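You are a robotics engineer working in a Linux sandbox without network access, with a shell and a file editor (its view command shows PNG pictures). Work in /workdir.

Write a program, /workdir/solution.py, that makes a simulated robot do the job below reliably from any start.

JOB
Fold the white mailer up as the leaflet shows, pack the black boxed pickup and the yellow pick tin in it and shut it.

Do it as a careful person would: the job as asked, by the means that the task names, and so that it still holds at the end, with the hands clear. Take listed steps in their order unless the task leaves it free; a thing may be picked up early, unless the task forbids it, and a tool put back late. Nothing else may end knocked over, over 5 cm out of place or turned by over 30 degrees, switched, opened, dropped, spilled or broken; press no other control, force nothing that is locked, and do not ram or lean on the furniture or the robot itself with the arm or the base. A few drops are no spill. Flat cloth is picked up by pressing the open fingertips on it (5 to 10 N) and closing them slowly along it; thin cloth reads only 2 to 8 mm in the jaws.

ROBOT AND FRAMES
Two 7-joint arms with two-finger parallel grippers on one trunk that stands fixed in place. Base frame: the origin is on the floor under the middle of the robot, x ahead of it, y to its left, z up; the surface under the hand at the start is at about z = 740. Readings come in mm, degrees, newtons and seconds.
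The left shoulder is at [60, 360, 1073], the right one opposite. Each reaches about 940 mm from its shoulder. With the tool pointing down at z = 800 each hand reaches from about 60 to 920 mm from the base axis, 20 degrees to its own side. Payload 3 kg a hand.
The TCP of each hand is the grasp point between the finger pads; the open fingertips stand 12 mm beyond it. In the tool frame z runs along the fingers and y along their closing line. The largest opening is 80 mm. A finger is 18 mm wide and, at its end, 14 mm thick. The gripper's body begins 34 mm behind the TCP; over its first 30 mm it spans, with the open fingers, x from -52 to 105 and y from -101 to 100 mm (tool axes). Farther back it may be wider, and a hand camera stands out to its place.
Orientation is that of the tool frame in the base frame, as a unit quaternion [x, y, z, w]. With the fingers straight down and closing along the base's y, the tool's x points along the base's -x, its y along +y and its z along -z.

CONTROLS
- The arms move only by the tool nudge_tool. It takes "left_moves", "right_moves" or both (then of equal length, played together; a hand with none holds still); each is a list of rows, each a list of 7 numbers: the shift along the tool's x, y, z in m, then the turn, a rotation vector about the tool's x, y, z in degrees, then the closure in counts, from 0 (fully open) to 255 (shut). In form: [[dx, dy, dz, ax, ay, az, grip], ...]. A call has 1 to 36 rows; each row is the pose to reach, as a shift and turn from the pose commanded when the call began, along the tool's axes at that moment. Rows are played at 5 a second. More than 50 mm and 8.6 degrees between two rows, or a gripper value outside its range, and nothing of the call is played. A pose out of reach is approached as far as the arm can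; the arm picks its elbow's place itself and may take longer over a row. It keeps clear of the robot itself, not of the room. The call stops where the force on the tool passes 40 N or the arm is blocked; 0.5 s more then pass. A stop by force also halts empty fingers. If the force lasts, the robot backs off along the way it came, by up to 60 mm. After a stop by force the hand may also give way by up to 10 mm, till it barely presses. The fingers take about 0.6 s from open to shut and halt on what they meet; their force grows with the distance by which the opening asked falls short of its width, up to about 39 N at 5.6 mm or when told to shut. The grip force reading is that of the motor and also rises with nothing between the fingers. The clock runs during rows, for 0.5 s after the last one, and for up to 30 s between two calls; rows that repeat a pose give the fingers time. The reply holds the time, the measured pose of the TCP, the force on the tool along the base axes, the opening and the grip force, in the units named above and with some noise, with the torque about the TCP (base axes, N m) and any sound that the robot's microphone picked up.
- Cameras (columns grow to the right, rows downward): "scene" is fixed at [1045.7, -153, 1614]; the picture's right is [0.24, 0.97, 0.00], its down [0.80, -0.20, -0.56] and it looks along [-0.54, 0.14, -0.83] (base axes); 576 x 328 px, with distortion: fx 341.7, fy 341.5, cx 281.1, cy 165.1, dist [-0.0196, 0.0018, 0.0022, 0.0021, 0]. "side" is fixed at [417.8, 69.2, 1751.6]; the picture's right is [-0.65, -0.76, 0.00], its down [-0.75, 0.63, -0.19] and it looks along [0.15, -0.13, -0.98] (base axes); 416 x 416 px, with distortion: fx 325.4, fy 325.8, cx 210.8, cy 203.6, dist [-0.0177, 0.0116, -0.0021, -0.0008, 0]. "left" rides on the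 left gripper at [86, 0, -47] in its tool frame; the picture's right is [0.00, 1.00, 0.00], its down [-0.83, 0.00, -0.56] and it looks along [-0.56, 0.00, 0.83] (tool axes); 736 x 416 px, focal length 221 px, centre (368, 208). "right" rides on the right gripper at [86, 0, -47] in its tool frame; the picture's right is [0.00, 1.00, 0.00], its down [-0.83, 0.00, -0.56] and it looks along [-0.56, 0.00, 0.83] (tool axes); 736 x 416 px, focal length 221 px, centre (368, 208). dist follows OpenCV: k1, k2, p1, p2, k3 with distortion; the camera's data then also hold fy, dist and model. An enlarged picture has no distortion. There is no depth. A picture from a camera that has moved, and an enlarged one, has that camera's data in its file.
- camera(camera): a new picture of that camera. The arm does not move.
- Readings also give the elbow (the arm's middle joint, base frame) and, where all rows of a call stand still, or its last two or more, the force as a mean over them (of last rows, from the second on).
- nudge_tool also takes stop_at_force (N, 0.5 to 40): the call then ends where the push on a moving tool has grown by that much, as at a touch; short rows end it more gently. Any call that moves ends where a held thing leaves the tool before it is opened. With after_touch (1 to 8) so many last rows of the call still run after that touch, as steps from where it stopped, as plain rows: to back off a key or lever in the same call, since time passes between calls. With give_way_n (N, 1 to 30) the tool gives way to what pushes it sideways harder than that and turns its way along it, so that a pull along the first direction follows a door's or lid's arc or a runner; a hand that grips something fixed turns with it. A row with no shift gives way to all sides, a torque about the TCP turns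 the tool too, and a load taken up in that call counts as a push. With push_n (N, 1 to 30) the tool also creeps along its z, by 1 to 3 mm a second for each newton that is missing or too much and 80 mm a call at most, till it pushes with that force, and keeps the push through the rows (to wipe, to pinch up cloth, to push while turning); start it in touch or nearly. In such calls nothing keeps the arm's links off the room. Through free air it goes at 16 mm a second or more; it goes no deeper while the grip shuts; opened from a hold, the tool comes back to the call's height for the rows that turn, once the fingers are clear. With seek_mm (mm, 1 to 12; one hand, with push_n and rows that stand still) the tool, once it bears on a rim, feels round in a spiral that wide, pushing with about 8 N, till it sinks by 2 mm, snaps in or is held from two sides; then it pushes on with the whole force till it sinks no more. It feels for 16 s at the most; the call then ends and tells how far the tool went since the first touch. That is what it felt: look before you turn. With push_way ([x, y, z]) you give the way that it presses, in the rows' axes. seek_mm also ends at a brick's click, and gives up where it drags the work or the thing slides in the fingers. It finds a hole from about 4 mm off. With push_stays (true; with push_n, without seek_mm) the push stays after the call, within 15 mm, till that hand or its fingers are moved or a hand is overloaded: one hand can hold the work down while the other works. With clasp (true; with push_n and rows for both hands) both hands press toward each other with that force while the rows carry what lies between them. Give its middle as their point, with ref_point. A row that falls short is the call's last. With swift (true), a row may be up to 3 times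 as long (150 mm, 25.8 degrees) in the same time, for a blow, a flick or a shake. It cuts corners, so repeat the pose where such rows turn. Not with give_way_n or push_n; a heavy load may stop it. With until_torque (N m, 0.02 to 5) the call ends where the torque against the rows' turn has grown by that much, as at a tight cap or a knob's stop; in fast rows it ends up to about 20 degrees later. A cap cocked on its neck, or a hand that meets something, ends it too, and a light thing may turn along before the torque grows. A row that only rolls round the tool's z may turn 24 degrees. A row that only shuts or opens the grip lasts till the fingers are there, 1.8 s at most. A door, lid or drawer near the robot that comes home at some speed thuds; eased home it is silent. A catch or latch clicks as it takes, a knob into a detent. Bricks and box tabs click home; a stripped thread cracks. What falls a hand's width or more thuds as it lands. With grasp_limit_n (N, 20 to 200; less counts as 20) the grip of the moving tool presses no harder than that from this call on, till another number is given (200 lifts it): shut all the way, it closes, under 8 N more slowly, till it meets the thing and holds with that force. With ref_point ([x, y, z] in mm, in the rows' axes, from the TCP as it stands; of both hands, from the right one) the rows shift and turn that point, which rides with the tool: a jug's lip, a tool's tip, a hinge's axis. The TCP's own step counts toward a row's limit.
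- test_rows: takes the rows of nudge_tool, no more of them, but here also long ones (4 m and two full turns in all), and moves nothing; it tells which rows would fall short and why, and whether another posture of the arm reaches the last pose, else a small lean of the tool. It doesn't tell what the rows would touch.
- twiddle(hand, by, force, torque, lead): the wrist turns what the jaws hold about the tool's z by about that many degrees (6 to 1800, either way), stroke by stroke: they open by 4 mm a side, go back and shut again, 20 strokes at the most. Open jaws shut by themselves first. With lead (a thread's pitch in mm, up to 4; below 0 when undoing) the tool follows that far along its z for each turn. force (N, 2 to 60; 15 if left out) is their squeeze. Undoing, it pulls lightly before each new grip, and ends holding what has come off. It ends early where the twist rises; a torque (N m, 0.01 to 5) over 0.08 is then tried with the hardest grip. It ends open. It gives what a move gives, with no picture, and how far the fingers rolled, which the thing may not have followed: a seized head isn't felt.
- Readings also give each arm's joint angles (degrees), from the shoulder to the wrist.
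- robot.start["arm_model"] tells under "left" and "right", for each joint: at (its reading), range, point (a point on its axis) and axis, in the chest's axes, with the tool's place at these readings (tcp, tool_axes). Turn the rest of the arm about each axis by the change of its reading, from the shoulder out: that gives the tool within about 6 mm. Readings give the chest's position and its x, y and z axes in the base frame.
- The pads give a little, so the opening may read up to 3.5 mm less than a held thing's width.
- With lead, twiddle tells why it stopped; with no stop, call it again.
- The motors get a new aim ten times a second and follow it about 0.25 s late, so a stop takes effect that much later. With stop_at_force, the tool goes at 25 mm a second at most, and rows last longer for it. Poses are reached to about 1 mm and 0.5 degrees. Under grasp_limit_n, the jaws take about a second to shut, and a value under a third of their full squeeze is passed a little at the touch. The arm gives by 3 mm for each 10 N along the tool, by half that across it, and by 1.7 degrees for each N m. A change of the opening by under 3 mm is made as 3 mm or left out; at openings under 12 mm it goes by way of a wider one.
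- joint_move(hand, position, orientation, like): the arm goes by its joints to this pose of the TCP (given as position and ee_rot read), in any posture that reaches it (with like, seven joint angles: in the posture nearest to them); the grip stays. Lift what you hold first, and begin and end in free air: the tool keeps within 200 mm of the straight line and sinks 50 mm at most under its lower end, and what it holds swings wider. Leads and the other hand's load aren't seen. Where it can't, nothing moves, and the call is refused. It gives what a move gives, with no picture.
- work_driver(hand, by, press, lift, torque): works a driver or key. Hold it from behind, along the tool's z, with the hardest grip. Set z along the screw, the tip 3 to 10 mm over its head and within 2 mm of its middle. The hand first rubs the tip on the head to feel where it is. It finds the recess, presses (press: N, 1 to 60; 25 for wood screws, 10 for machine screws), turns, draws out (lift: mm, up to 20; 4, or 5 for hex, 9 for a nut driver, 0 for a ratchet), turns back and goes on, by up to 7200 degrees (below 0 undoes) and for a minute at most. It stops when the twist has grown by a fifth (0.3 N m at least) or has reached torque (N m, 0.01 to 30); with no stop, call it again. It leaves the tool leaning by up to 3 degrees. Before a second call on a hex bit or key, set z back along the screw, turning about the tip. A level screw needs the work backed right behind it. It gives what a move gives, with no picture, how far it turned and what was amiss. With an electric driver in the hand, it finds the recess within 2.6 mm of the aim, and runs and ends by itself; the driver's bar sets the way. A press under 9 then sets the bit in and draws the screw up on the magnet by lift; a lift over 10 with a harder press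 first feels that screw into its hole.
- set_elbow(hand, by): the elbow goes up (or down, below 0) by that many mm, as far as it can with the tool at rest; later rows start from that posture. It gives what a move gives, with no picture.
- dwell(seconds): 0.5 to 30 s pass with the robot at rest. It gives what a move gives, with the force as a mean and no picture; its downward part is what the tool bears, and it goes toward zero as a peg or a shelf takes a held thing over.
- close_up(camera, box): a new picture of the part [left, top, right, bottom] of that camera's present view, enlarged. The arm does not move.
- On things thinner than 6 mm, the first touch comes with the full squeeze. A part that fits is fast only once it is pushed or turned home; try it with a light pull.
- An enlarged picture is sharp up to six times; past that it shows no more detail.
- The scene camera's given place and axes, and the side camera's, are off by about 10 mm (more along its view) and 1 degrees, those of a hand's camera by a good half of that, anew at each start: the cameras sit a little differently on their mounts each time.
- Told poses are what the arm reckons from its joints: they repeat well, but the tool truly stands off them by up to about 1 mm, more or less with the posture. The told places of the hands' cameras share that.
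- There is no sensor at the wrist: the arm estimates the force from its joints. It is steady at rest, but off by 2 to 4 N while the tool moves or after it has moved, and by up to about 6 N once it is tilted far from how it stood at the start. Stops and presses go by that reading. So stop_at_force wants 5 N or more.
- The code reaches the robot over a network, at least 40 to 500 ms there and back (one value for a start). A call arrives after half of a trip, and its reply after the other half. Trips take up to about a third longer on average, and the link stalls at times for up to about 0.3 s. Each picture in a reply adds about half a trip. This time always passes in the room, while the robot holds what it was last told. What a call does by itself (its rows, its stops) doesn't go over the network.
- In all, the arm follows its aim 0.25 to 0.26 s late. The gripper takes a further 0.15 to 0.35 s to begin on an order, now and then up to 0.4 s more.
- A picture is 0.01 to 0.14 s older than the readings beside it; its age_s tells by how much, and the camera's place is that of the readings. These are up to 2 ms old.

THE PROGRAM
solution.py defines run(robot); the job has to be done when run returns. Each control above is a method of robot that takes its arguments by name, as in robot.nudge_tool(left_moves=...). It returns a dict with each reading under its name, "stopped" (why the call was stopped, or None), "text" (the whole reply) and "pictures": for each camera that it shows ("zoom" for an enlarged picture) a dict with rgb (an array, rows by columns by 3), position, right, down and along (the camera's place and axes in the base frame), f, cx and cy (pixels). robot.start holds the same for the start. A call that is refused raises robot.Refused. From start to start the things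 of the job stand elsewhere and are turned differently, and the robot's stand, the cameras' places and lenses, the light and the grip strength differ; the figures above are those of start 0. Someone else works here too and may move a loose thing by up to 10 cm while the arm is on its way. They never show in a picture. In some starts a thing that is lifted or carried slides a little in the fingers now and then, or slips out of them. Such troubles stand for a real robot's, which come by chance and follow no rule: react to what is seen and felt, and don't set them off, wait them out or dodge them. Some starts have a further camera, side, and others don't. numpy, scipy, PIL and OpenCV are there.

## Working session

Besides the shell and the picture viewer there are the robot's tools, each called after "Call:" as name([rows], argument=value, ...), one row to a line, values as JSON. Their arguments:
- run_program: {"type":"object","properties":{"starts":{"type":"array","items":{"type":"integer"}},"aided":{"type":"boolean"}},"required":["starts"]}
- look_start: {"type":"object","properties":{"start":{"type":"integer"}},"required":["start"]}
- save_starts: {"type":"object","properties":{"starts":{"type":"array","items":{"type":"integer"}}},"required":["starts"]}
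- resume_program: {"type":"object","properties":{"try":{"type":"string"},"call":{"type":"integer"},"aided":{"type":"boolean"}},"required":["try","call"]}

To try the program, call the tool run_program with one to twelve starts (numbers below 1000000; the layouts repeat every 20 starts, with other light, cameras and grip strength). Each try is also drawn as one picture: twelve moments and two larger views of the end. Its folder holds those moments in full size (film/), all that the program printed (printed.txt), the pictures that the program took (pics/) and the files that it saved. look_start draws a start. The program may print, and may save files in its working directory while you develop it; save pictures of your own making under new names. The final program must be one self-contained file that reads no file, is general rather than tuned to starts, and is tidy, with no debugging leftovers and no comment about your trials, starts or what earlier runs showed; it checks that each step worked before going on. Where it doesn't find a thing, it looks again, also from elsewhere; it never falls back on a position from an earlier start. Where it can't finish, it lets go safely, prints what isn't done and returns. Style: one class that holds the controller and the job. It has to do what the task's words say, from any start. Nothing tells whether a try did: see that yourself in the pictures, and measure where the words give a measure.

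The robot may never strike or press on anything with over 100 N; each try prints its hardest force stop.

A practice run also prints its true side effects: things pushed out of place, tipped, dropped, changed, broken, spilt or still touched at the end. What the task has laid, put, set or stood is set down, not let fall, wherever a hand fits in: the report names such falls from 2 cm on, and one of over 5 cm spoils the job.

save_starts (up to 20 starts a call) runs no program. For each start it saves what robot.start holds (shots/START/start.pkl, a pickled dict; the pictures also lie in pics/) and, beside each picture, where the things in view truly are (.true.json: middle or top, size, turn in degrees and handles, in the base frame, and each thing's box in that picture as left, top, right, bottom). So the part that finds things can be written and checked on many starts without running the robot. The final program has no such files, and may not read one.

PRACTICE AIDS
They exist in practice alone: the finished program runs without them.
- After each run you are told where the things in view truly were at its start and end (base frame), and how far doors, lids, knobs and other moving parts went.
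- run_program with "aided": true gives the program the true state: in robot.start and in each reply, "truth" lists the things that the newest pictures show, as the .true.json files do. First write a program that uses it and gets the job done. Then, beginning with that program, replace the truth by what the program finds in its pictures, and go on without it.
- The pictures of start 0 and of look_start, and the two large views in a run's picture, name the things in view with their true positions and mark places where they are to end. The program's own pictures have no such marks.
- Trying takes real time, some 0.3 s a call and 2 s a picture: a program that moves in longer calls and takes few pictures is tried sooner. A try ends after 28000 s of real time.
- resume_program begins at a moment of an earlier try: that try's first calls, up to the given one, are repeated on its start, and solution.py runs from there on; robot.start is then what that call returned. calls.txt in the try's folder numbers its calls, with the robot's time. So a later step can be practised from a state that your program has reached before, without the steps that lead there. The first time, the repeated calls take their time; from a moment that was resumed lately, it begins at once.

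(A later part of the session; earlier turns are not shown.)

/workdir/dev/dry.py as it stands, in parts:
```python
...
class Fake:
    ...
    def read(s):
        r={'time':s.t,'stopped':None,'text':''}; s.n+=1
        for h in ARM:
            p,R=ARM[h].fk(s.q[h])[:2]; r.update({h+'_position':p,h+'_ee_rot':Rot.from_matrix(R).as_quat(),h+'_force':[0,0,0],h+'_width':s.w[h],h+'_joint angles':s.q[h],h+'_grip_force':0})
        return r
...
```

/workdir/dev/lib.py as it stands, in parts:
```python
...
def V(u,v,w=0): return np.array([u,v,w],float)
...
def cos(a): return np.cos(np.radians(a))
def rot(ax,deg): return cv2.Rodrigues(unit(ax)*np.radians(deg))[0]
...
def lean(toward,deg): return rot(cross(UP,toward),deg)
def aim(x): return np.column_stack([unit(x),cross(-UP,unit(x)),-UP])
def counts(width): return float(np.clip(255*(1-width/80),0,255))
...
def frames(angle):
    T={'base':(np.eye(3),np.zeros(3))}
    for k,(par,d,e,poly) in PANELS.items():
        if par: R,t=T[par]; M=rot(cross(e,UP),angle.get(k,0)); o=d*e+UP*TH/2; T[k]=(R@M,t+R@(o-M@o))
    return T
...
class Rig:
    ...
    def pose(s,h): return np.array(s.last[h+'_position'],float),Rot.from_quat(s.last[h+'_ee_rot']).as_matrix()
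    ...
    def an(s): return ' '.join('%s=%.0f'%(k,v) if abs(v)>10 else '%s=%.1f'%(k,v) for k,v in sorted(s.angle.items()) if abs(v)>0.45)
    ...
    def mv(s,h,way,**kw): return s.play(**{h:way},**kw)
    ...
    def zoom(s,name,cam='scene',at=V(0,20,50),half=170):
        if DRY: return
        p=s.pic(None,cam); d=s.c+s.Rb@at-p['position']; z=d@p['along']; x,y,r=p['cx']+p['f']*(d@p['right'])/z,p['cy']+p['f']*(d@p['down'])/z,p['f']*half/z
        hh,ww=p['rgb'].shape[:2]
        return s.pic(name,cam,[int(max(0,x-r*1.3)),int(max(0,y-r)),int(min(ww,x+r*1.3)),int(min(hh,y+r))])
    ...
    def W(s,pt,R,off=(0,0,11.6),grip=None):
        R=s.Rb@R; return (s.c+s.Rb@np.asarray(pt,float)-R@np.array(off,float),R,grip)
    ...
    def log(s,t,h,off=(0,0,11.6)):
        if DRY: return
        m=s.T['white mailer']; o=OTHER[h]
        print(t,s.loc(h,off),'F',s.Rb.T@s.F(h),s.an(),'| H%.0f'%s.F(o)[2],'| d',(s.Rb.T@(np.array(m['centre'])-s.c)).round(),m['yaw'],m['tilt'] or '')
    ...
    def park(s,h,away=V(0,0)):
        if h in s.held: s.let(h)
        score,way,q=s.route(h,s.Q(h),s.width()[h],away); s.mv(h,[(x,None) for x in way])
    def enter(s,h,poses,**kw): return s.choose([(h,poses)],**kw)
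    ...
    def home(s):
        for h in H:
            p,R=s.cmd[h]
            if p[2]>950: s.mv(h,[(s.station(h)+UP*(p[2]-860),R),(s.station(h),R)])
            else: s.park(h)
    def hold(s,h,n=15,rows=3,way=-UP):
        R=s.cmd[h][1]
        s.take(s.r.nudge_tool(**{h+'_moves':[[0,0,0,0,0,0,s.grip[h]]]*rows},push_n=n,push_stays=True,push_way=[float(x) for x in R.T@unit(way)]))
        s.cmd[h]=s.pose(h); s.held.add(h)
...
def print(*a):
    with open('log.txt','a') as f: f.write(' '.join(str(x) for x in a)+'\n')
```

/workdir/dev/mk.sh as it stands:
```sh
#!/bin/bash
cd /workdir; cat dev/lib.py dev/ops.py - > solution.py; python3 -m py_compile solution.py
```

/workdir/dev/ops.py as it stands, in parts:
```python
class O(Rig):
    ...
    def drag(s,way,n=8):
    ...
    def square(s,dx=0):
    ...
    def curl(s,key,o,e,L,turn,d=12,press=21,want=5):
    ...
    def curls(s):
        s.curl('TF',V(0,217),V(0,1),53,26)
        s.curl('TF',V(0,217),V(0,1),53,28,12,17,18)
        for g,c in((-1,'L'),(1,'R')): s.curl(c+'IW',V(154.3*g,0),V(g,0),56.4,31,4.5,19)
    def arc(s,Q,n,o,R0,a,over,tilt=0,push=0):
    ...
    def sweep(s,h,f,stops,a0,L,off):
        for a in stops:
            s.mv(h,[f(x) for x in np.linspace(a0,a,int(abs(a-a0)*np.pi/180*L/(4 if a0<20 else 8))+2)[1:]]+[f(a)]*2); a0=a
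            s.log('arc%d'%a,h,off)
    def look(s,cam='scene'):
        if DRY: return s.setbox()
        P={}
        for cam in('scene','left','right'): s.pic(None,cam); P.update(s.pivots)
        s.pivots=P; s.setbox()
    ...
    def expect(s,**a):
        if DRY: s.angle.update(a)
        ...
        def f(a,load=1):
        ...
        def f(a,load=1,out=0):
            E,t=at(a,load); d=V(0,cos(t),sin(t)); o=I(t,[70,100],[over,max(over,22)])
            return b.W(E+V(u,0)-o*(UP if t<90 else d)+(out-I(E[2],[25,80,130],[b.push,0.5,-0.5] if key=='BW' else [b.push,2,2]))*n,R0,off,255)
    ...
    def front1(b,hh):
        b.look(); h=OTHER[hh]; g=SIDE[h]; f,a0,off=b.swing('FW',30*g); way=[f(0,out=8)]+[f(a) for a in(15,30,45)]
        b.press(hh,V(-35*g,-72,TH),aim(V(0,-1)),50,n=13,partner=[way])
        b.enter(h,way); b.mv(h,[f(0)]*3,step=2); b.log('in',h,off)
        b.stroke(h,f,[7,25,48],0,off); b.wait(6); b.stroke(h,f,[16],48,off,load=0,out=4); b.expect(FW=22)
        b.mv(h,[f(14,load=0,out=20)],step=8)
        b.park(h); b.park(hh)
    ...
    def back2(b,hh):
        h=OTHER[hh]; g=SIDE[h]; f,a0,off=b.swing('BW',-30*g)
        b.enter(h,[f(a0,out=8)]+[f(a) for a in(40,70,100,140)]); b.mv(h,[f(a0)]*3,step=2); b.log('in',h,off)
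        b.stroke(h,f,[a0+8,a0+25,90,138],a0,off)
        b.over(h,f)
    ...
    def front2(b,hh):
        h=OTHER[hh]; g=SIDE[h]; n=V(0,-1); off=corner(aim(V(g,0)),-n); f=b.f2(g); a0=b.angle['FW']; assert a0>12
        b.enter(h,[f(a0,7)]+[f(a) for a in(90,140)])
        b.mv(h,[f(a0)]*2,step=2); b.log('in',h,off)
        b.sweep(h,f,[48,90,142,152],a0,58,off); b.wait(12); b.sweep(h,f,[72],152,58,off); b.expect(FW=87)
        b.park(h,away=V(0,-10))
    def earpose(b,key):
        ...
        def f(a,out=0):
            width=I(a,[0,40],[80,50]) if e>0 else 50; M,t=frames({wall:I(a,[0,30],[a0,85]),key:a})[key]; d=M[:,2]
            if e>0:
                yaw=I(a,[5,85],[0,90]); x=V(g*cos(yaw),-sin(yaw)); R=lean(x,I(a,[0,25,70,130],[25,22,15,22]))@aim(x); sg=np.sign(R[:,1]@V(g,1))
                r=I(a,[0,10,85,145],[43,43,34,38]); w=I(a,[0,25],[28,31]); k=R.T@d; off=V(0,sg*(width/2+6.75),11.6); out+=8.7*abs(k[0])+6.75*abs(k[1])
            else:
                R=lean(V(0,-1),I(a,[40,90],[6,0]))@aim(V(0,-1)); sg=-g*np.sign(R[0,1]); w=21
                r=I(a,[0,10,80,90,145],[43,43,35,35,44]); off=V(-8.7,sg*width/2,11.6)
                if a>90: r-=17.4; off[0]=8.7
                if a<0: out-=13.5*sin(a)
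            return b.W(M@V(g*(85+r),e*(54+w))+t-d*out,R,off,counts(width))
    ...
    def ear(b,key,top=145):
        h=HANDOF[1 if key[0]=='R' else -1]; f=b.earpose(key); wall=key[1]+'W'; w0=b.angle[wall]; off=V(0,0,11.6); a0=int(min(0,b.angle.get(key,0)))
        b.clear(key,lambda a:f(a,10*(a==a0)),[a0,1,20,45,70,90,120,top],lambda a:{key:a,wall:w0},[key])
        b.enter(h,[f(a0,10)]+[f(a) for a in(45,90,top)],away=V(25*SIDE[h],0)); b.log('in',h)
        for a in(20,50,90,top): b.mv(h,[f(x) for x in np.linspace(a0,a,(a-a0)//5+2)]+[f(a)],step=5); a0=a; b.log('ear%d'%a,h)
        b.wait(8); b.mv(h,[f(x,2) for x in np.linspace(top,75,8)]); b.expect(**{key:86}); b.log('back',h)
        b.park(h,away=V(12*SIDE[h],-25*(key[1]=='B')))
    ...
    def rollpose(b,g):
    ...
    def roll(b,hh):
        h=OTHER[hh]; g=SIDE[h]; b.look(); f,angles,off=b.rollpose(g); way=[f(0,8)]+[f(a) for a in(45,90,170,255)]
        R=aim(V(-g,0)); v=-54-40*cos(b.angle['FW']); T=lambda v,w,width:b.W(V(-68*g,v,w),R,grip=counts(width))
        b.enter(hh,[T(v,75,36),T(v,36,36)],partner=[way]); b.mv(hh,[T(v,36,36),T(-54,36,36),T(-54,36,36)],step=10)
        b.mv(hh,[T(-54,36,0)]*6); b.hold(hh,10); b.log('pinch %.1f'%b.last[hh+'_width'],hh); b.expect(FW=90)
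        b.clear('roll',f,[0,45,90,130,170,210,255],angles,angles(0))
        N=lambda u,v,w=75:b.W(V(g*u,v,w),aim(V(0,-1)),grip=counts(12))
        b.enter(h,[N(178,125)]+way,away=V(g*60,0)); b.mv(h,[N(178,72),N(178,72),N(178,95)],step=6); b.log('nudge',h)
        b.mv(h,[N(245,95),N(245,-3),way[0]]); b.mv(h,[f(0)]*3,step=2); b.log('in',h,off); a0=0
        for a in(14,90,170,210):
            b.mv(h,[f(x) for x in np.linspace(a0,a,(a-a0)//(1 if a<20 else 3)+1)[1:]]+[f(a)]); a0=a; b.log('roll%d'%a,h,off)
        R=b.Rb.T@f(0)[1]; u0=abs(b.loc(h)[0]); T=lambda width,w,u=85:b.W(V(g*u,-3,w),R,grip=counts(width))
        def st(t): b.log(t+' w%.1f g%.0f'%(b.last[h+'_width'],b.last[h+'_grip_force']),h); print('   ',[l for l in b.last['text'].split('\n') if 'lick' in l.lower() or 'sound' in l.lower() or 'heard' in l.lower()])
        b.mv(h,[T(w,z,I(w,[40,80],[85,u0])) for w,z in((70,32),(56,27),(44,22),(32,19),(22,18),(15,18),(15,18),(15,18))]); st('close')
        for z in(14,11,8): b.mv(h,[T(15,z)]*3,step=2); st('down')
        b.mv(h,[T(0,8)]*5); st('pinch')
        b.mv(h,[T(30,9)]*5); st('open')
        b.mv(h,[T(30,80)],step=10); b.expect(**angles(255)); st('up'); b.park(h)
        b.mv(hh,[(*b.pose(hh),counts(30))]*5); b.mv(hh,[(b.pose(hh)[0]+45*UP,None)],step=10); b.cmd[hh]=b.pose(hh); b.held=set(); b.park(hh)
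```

```bash
cd /workdir
python3 - <<'EOF'
s=open('dev/ops.py').read()
s=s.replace("""s.curl(c+'IW',V(154.3*g,0),V(g,0),56.4,31,4.5,19)""","""s.curl(c+'IW',V(154.3*g,0),V(g,0),56.4,31,4.5,19); s.curl(c+'IW',V(154.3*g,0),V(g,0),56.4,28,4.5,17,17)""")
s=s.replace("""        R=aim(V(-g,0)); v=-54-40*cos(b.angle['FW']); T=lambda v,w,width:b.W(V(-68*g,v,w),R,grip=counts(width))
        b.enter(hh,[T(v,75,36),T(v,36,36)],partner=[way]); b.mv(hh,[T(v,36,36),T(-54,36,36),T(-54,36,36)],step=10)
        b.mv(hh,[T(-54,36,0)]*6); b.hold(hh,10); b.log('pinch %.1f'%b.last[hh+'_width'],hh); b.expect(FW=90)
""","").replace("""        b.mv(hh,[(*b.pose(hh),counts(30))]*5); b.mv(hh,[(b.pose(hh)[0]+45*UP,None)],step=10); b.cmd[hh]=b.pose(hh); b.held=set(); b.park(hh)
""","""    def pinch(b,hh):
        g=-SIDE[hh]; b.look(); c='R' if g>0 else 'L'; R=aim(V(-g,0)); v=-54-40*cos(b.angle['FW']); T=lambda v,w,width:b.W(V(-68*g,v,w),R,grip=counts(width))
        b.enter(hh,[T(v,75,36),T(v,36,36)],partner=[[b.rollpose(g)[0](a) for a in(0,45,90,170,255)],[b.earpose(c+'FE')(a) for a in(0,45,90,145)]]); b.mv(hh,[T(v,36,36),T(-55,36,36),T(-55,36,36)],step=10)
        b.mv(hh,[T(-55,36,0)]*6); b.hold(hh,10); b.log('pinch %.1f'%b.last[hh+'_width'],hh); b.expect(FW=89)
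    def unpinch(b,hh):
        b.mv(hh,[(*b.pose(hh),counts(30))]*5); b.mv(hh,[(b.pose(hh)[0]+45*UP,None)],step=10); b.cmd[hh]=b.pose(hh); b.held=set(); b.park(hh)
    def shift(b,x):
        b.look(); b.drag([(b.c,b.Rb),(V(x,b.c[1],740),rot(UP,-90))])
""")
s=s.replace("M,t=frames({wall:I(a,[0,30],[a0,85]),key:a})[key]","M,t=frames({wall:I(a,[0,30],[a0,85]) if e>0 else a0,key:a})[key]")
s=s.replace("R=lean(V(0,-1),I(a,[40,90],[6,0]))@aim(V(0,-1)); sg=-g*np.sign(R[0,1]); w=21","R=aim(V(0,-1)); sg=-g*np.sign(R[0,1]); w=28").replace("[43,43,35,35,44]","[40,40,42,44,50]").replace("if e>0 else 50;","if e>0 else 30;")
s=s.replace("for a in(20,50,90,top): b.mv(h,[f(x) for x in np.linspace(a0,a,(a-a0)//5+2)]","for a in(50,top): b.mv(h,[f(x) for x in np.linspace(a0,a,(a-a0)//5+2)]")
s=s.replace("b.sweep(h,f,[48,90,142,152]","b.sweep(h,f,[48,152]").replace("[a0+8,a0+25,90,138]","[a0+25,138]").replace("[7,25,48]","[25,48]")
open('dev/ops.py','w').write(s)
EOF
sh dev/mk.sh <<'EOF'
def run(robot):
    b=O(robot); b.look(); b.home(); b.square(-22); b.look(); b.curls(); L,R=H
    def ear(k): b.look(); b.ear(k)
    for f,x in((b.front1,L),(b.side_hold,L),(b.back2,L),(b.park,L),(b.shift,465),(b.side_hold,L),(b.front2,L),(ear,'RBE'),(b.park,L),(b.pinch,L),(ear,'RFE'),(b.unpinch,L),(b.hold2,R),(ear,'LBE'),(b.park,R),(b.pinch,R),(ear,'LFE'),(b.roll,R),(b.unpinch,R),(b.pinch,L),(b.roll,L),(b.unpinch,L)): print('#',f.__name__,x,b.last['time']); f(x)
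    b.look(); print(b.an()); b.zoom('end',half=130)
EOF
Q=clear N=99 python3 dev/dry.py 6
```

```text
6 t=672 calls=243 
   BW=87 FW=22 LIW=22 RIW=22 TF=22 lid=6.0 
   clear RBE 0:7RLW 1:11RFE 20:8RLW 45:7RLW 70:-2RLW 90:-3lid 120:3lid 145:-1lid 
   clear RFE 0:14FW 1:14FW 20:14FW 45:11FW 70:17RFE 90:8TF 120:7TF 145:14TF 
   TIGHT hands -9 forearm 120 joints 29 ('right', array([ 74.1, -26. ,  41.3])) 
   TIGHT hands -7 forearm 120 joints 32 ('right', array([114.1, -23.6,  41.6])) 
   clear LBE 0:7LLW 1:10LFE 20:8LLW 45:7LLW 70:-2LLW 90:-3lid 120:3lid 145:-1lid 
   clear LFE 0:14FW 1:14FW 20:14FW 45:11FW 70:17LFE 90:8TF 120:7TF 145:14TF 
   TIGHT hands -9 forearm 125 joints 33 ('left', array([-74.1, -26. ,  41.3])) 
   TIGHT hands -7 forearm 126 joints 36 ('left', array([-114.1,  -23.6,   41.6])) 
   clear roll 0:23LIW 45:4TF 90:-1TF 130:-3TF 170:-8TF 210:-7TF 255:2LIW 
   ROUTE left 2 [-85.1  -3.2  91.5] 
   clear roll 0:23RIW 45:4TF 90:-1TF 130:-3TF 170:-8TF 210:-7TF 255:2RIW 
   ROUTE right 3 [85.  -3.  91.6] 
   BW=87 FW=89 LBE=86 LFE=86 LIW=90 LOW=90 LWT=90 RBE=86 RFE=86 RIW=90 ROW=90 RWT=90 TF=22 lid=6.0 14
```

```bash
cd /workdir && wc -l dev/*.py
```

```text
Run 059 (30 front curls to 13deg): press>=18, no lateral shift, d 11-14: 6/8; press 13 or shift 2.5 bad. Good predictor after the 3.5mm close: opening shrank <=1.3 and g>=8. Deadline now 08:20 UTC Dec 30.
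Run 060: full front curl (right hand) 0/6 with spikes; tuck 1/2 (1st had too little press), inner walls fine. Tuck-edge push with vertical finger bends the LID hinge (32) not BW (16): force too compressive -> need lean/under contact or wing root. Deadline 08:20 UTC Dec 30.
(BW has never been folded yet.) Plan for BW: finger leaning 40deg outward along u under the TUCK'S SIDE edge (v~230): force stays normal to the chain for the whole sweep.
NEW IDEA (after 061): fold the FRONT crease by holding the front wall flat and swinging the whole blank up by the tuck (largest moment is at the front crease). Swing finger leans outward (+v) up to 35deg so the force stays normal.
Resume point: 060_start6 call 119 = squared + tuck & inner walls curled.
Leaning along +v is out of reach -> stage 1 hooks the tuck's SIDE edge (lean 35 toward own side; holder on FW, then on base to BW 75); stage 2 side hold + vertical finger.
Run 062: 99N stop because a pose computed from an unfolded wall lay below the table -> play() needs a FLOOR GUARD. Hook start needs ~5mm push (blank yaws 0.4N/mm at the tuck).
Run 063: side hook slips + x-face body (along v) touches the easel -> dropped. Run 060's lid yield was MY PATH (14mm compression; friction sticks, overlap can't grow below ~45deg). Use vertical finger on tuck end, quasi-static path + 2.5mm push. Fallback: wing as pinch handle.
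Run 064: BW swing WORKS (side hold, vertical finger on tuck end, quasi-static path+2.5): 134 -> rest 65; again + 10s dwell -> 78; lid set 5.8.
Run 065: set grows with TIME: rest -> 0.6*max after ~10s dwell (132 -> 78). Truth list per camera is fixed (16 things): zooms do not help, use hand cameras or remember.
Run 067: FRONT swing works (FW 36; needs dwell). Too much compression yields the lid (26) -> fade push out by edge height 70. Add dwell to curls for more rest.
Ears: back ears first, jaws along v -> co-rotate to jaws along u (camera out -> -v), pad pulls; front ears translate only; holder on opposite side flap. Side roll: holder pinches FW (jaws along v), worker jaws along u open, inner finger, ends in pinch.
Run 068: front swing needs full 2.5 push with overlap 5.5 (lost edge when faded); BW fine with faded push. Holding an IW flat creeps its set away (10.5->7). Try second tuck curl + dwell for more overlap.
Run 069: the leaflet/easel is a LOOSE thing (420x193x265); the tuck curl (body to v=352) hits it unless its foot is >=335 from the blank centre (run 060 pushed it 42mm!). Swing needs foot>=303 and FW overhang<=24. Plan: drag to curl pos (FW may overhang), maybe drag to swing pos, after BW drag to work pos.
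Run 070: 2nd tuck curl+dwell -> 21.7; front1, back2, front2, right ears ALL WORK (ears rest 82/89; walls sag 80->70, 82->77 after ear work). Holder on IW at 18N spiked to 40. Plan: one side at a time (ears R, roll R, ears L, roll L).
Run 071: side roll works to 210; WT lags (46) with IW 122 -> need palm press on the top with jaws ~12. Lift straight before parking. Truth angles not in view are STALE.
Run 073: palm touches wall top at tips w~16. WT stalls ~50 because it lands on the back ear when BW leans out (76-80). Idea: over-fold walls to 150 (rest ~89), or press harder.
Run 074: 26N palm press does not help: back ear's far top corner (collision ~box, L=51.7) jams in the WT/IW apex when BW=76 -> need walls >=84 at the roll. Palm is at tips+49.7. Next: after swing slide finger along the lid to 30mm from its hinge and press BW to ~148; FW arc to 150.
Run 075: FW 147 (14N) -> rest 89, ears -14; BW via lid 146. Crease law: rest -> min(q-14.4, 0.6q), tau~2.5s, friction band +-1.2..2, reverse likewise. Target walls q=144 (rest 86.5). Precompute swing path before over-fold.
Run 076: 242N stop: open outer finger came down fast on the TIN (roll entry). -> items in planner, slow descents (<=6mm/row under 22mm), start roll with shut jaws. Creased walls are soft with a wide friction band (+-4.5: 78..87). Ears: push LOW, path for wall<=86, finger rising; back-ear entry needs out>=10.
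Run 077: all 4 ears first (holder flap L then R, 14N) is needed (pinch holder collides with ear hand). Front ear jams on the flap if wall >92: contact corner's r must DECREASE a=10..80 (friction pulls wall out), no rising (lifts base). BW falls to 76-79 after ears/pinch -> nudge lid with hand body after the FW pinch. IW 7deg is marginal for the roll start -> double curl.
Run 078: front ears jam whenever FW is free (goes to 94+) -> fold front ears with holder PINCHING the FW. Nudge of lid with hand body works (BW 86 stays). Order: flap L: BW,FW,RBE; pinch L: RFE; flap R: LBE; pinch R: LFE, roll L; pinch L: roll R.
  159 dev/base.py
   11 dev/cam.py
   29 dev/dry.py
   12 dev/drysum.py
   38 dev/feas.py
   18 dev/fitk.py
   29 dev/glitch.py
   31 dev/keep.py
   23 dev/keep2.py
   17 dev/kin.py
  318 dev/lib.py
   23 dev/nulls.py
  216 dev/ops.py
   23 dev/rect.py
   12 dev/room.py
  959 total
```

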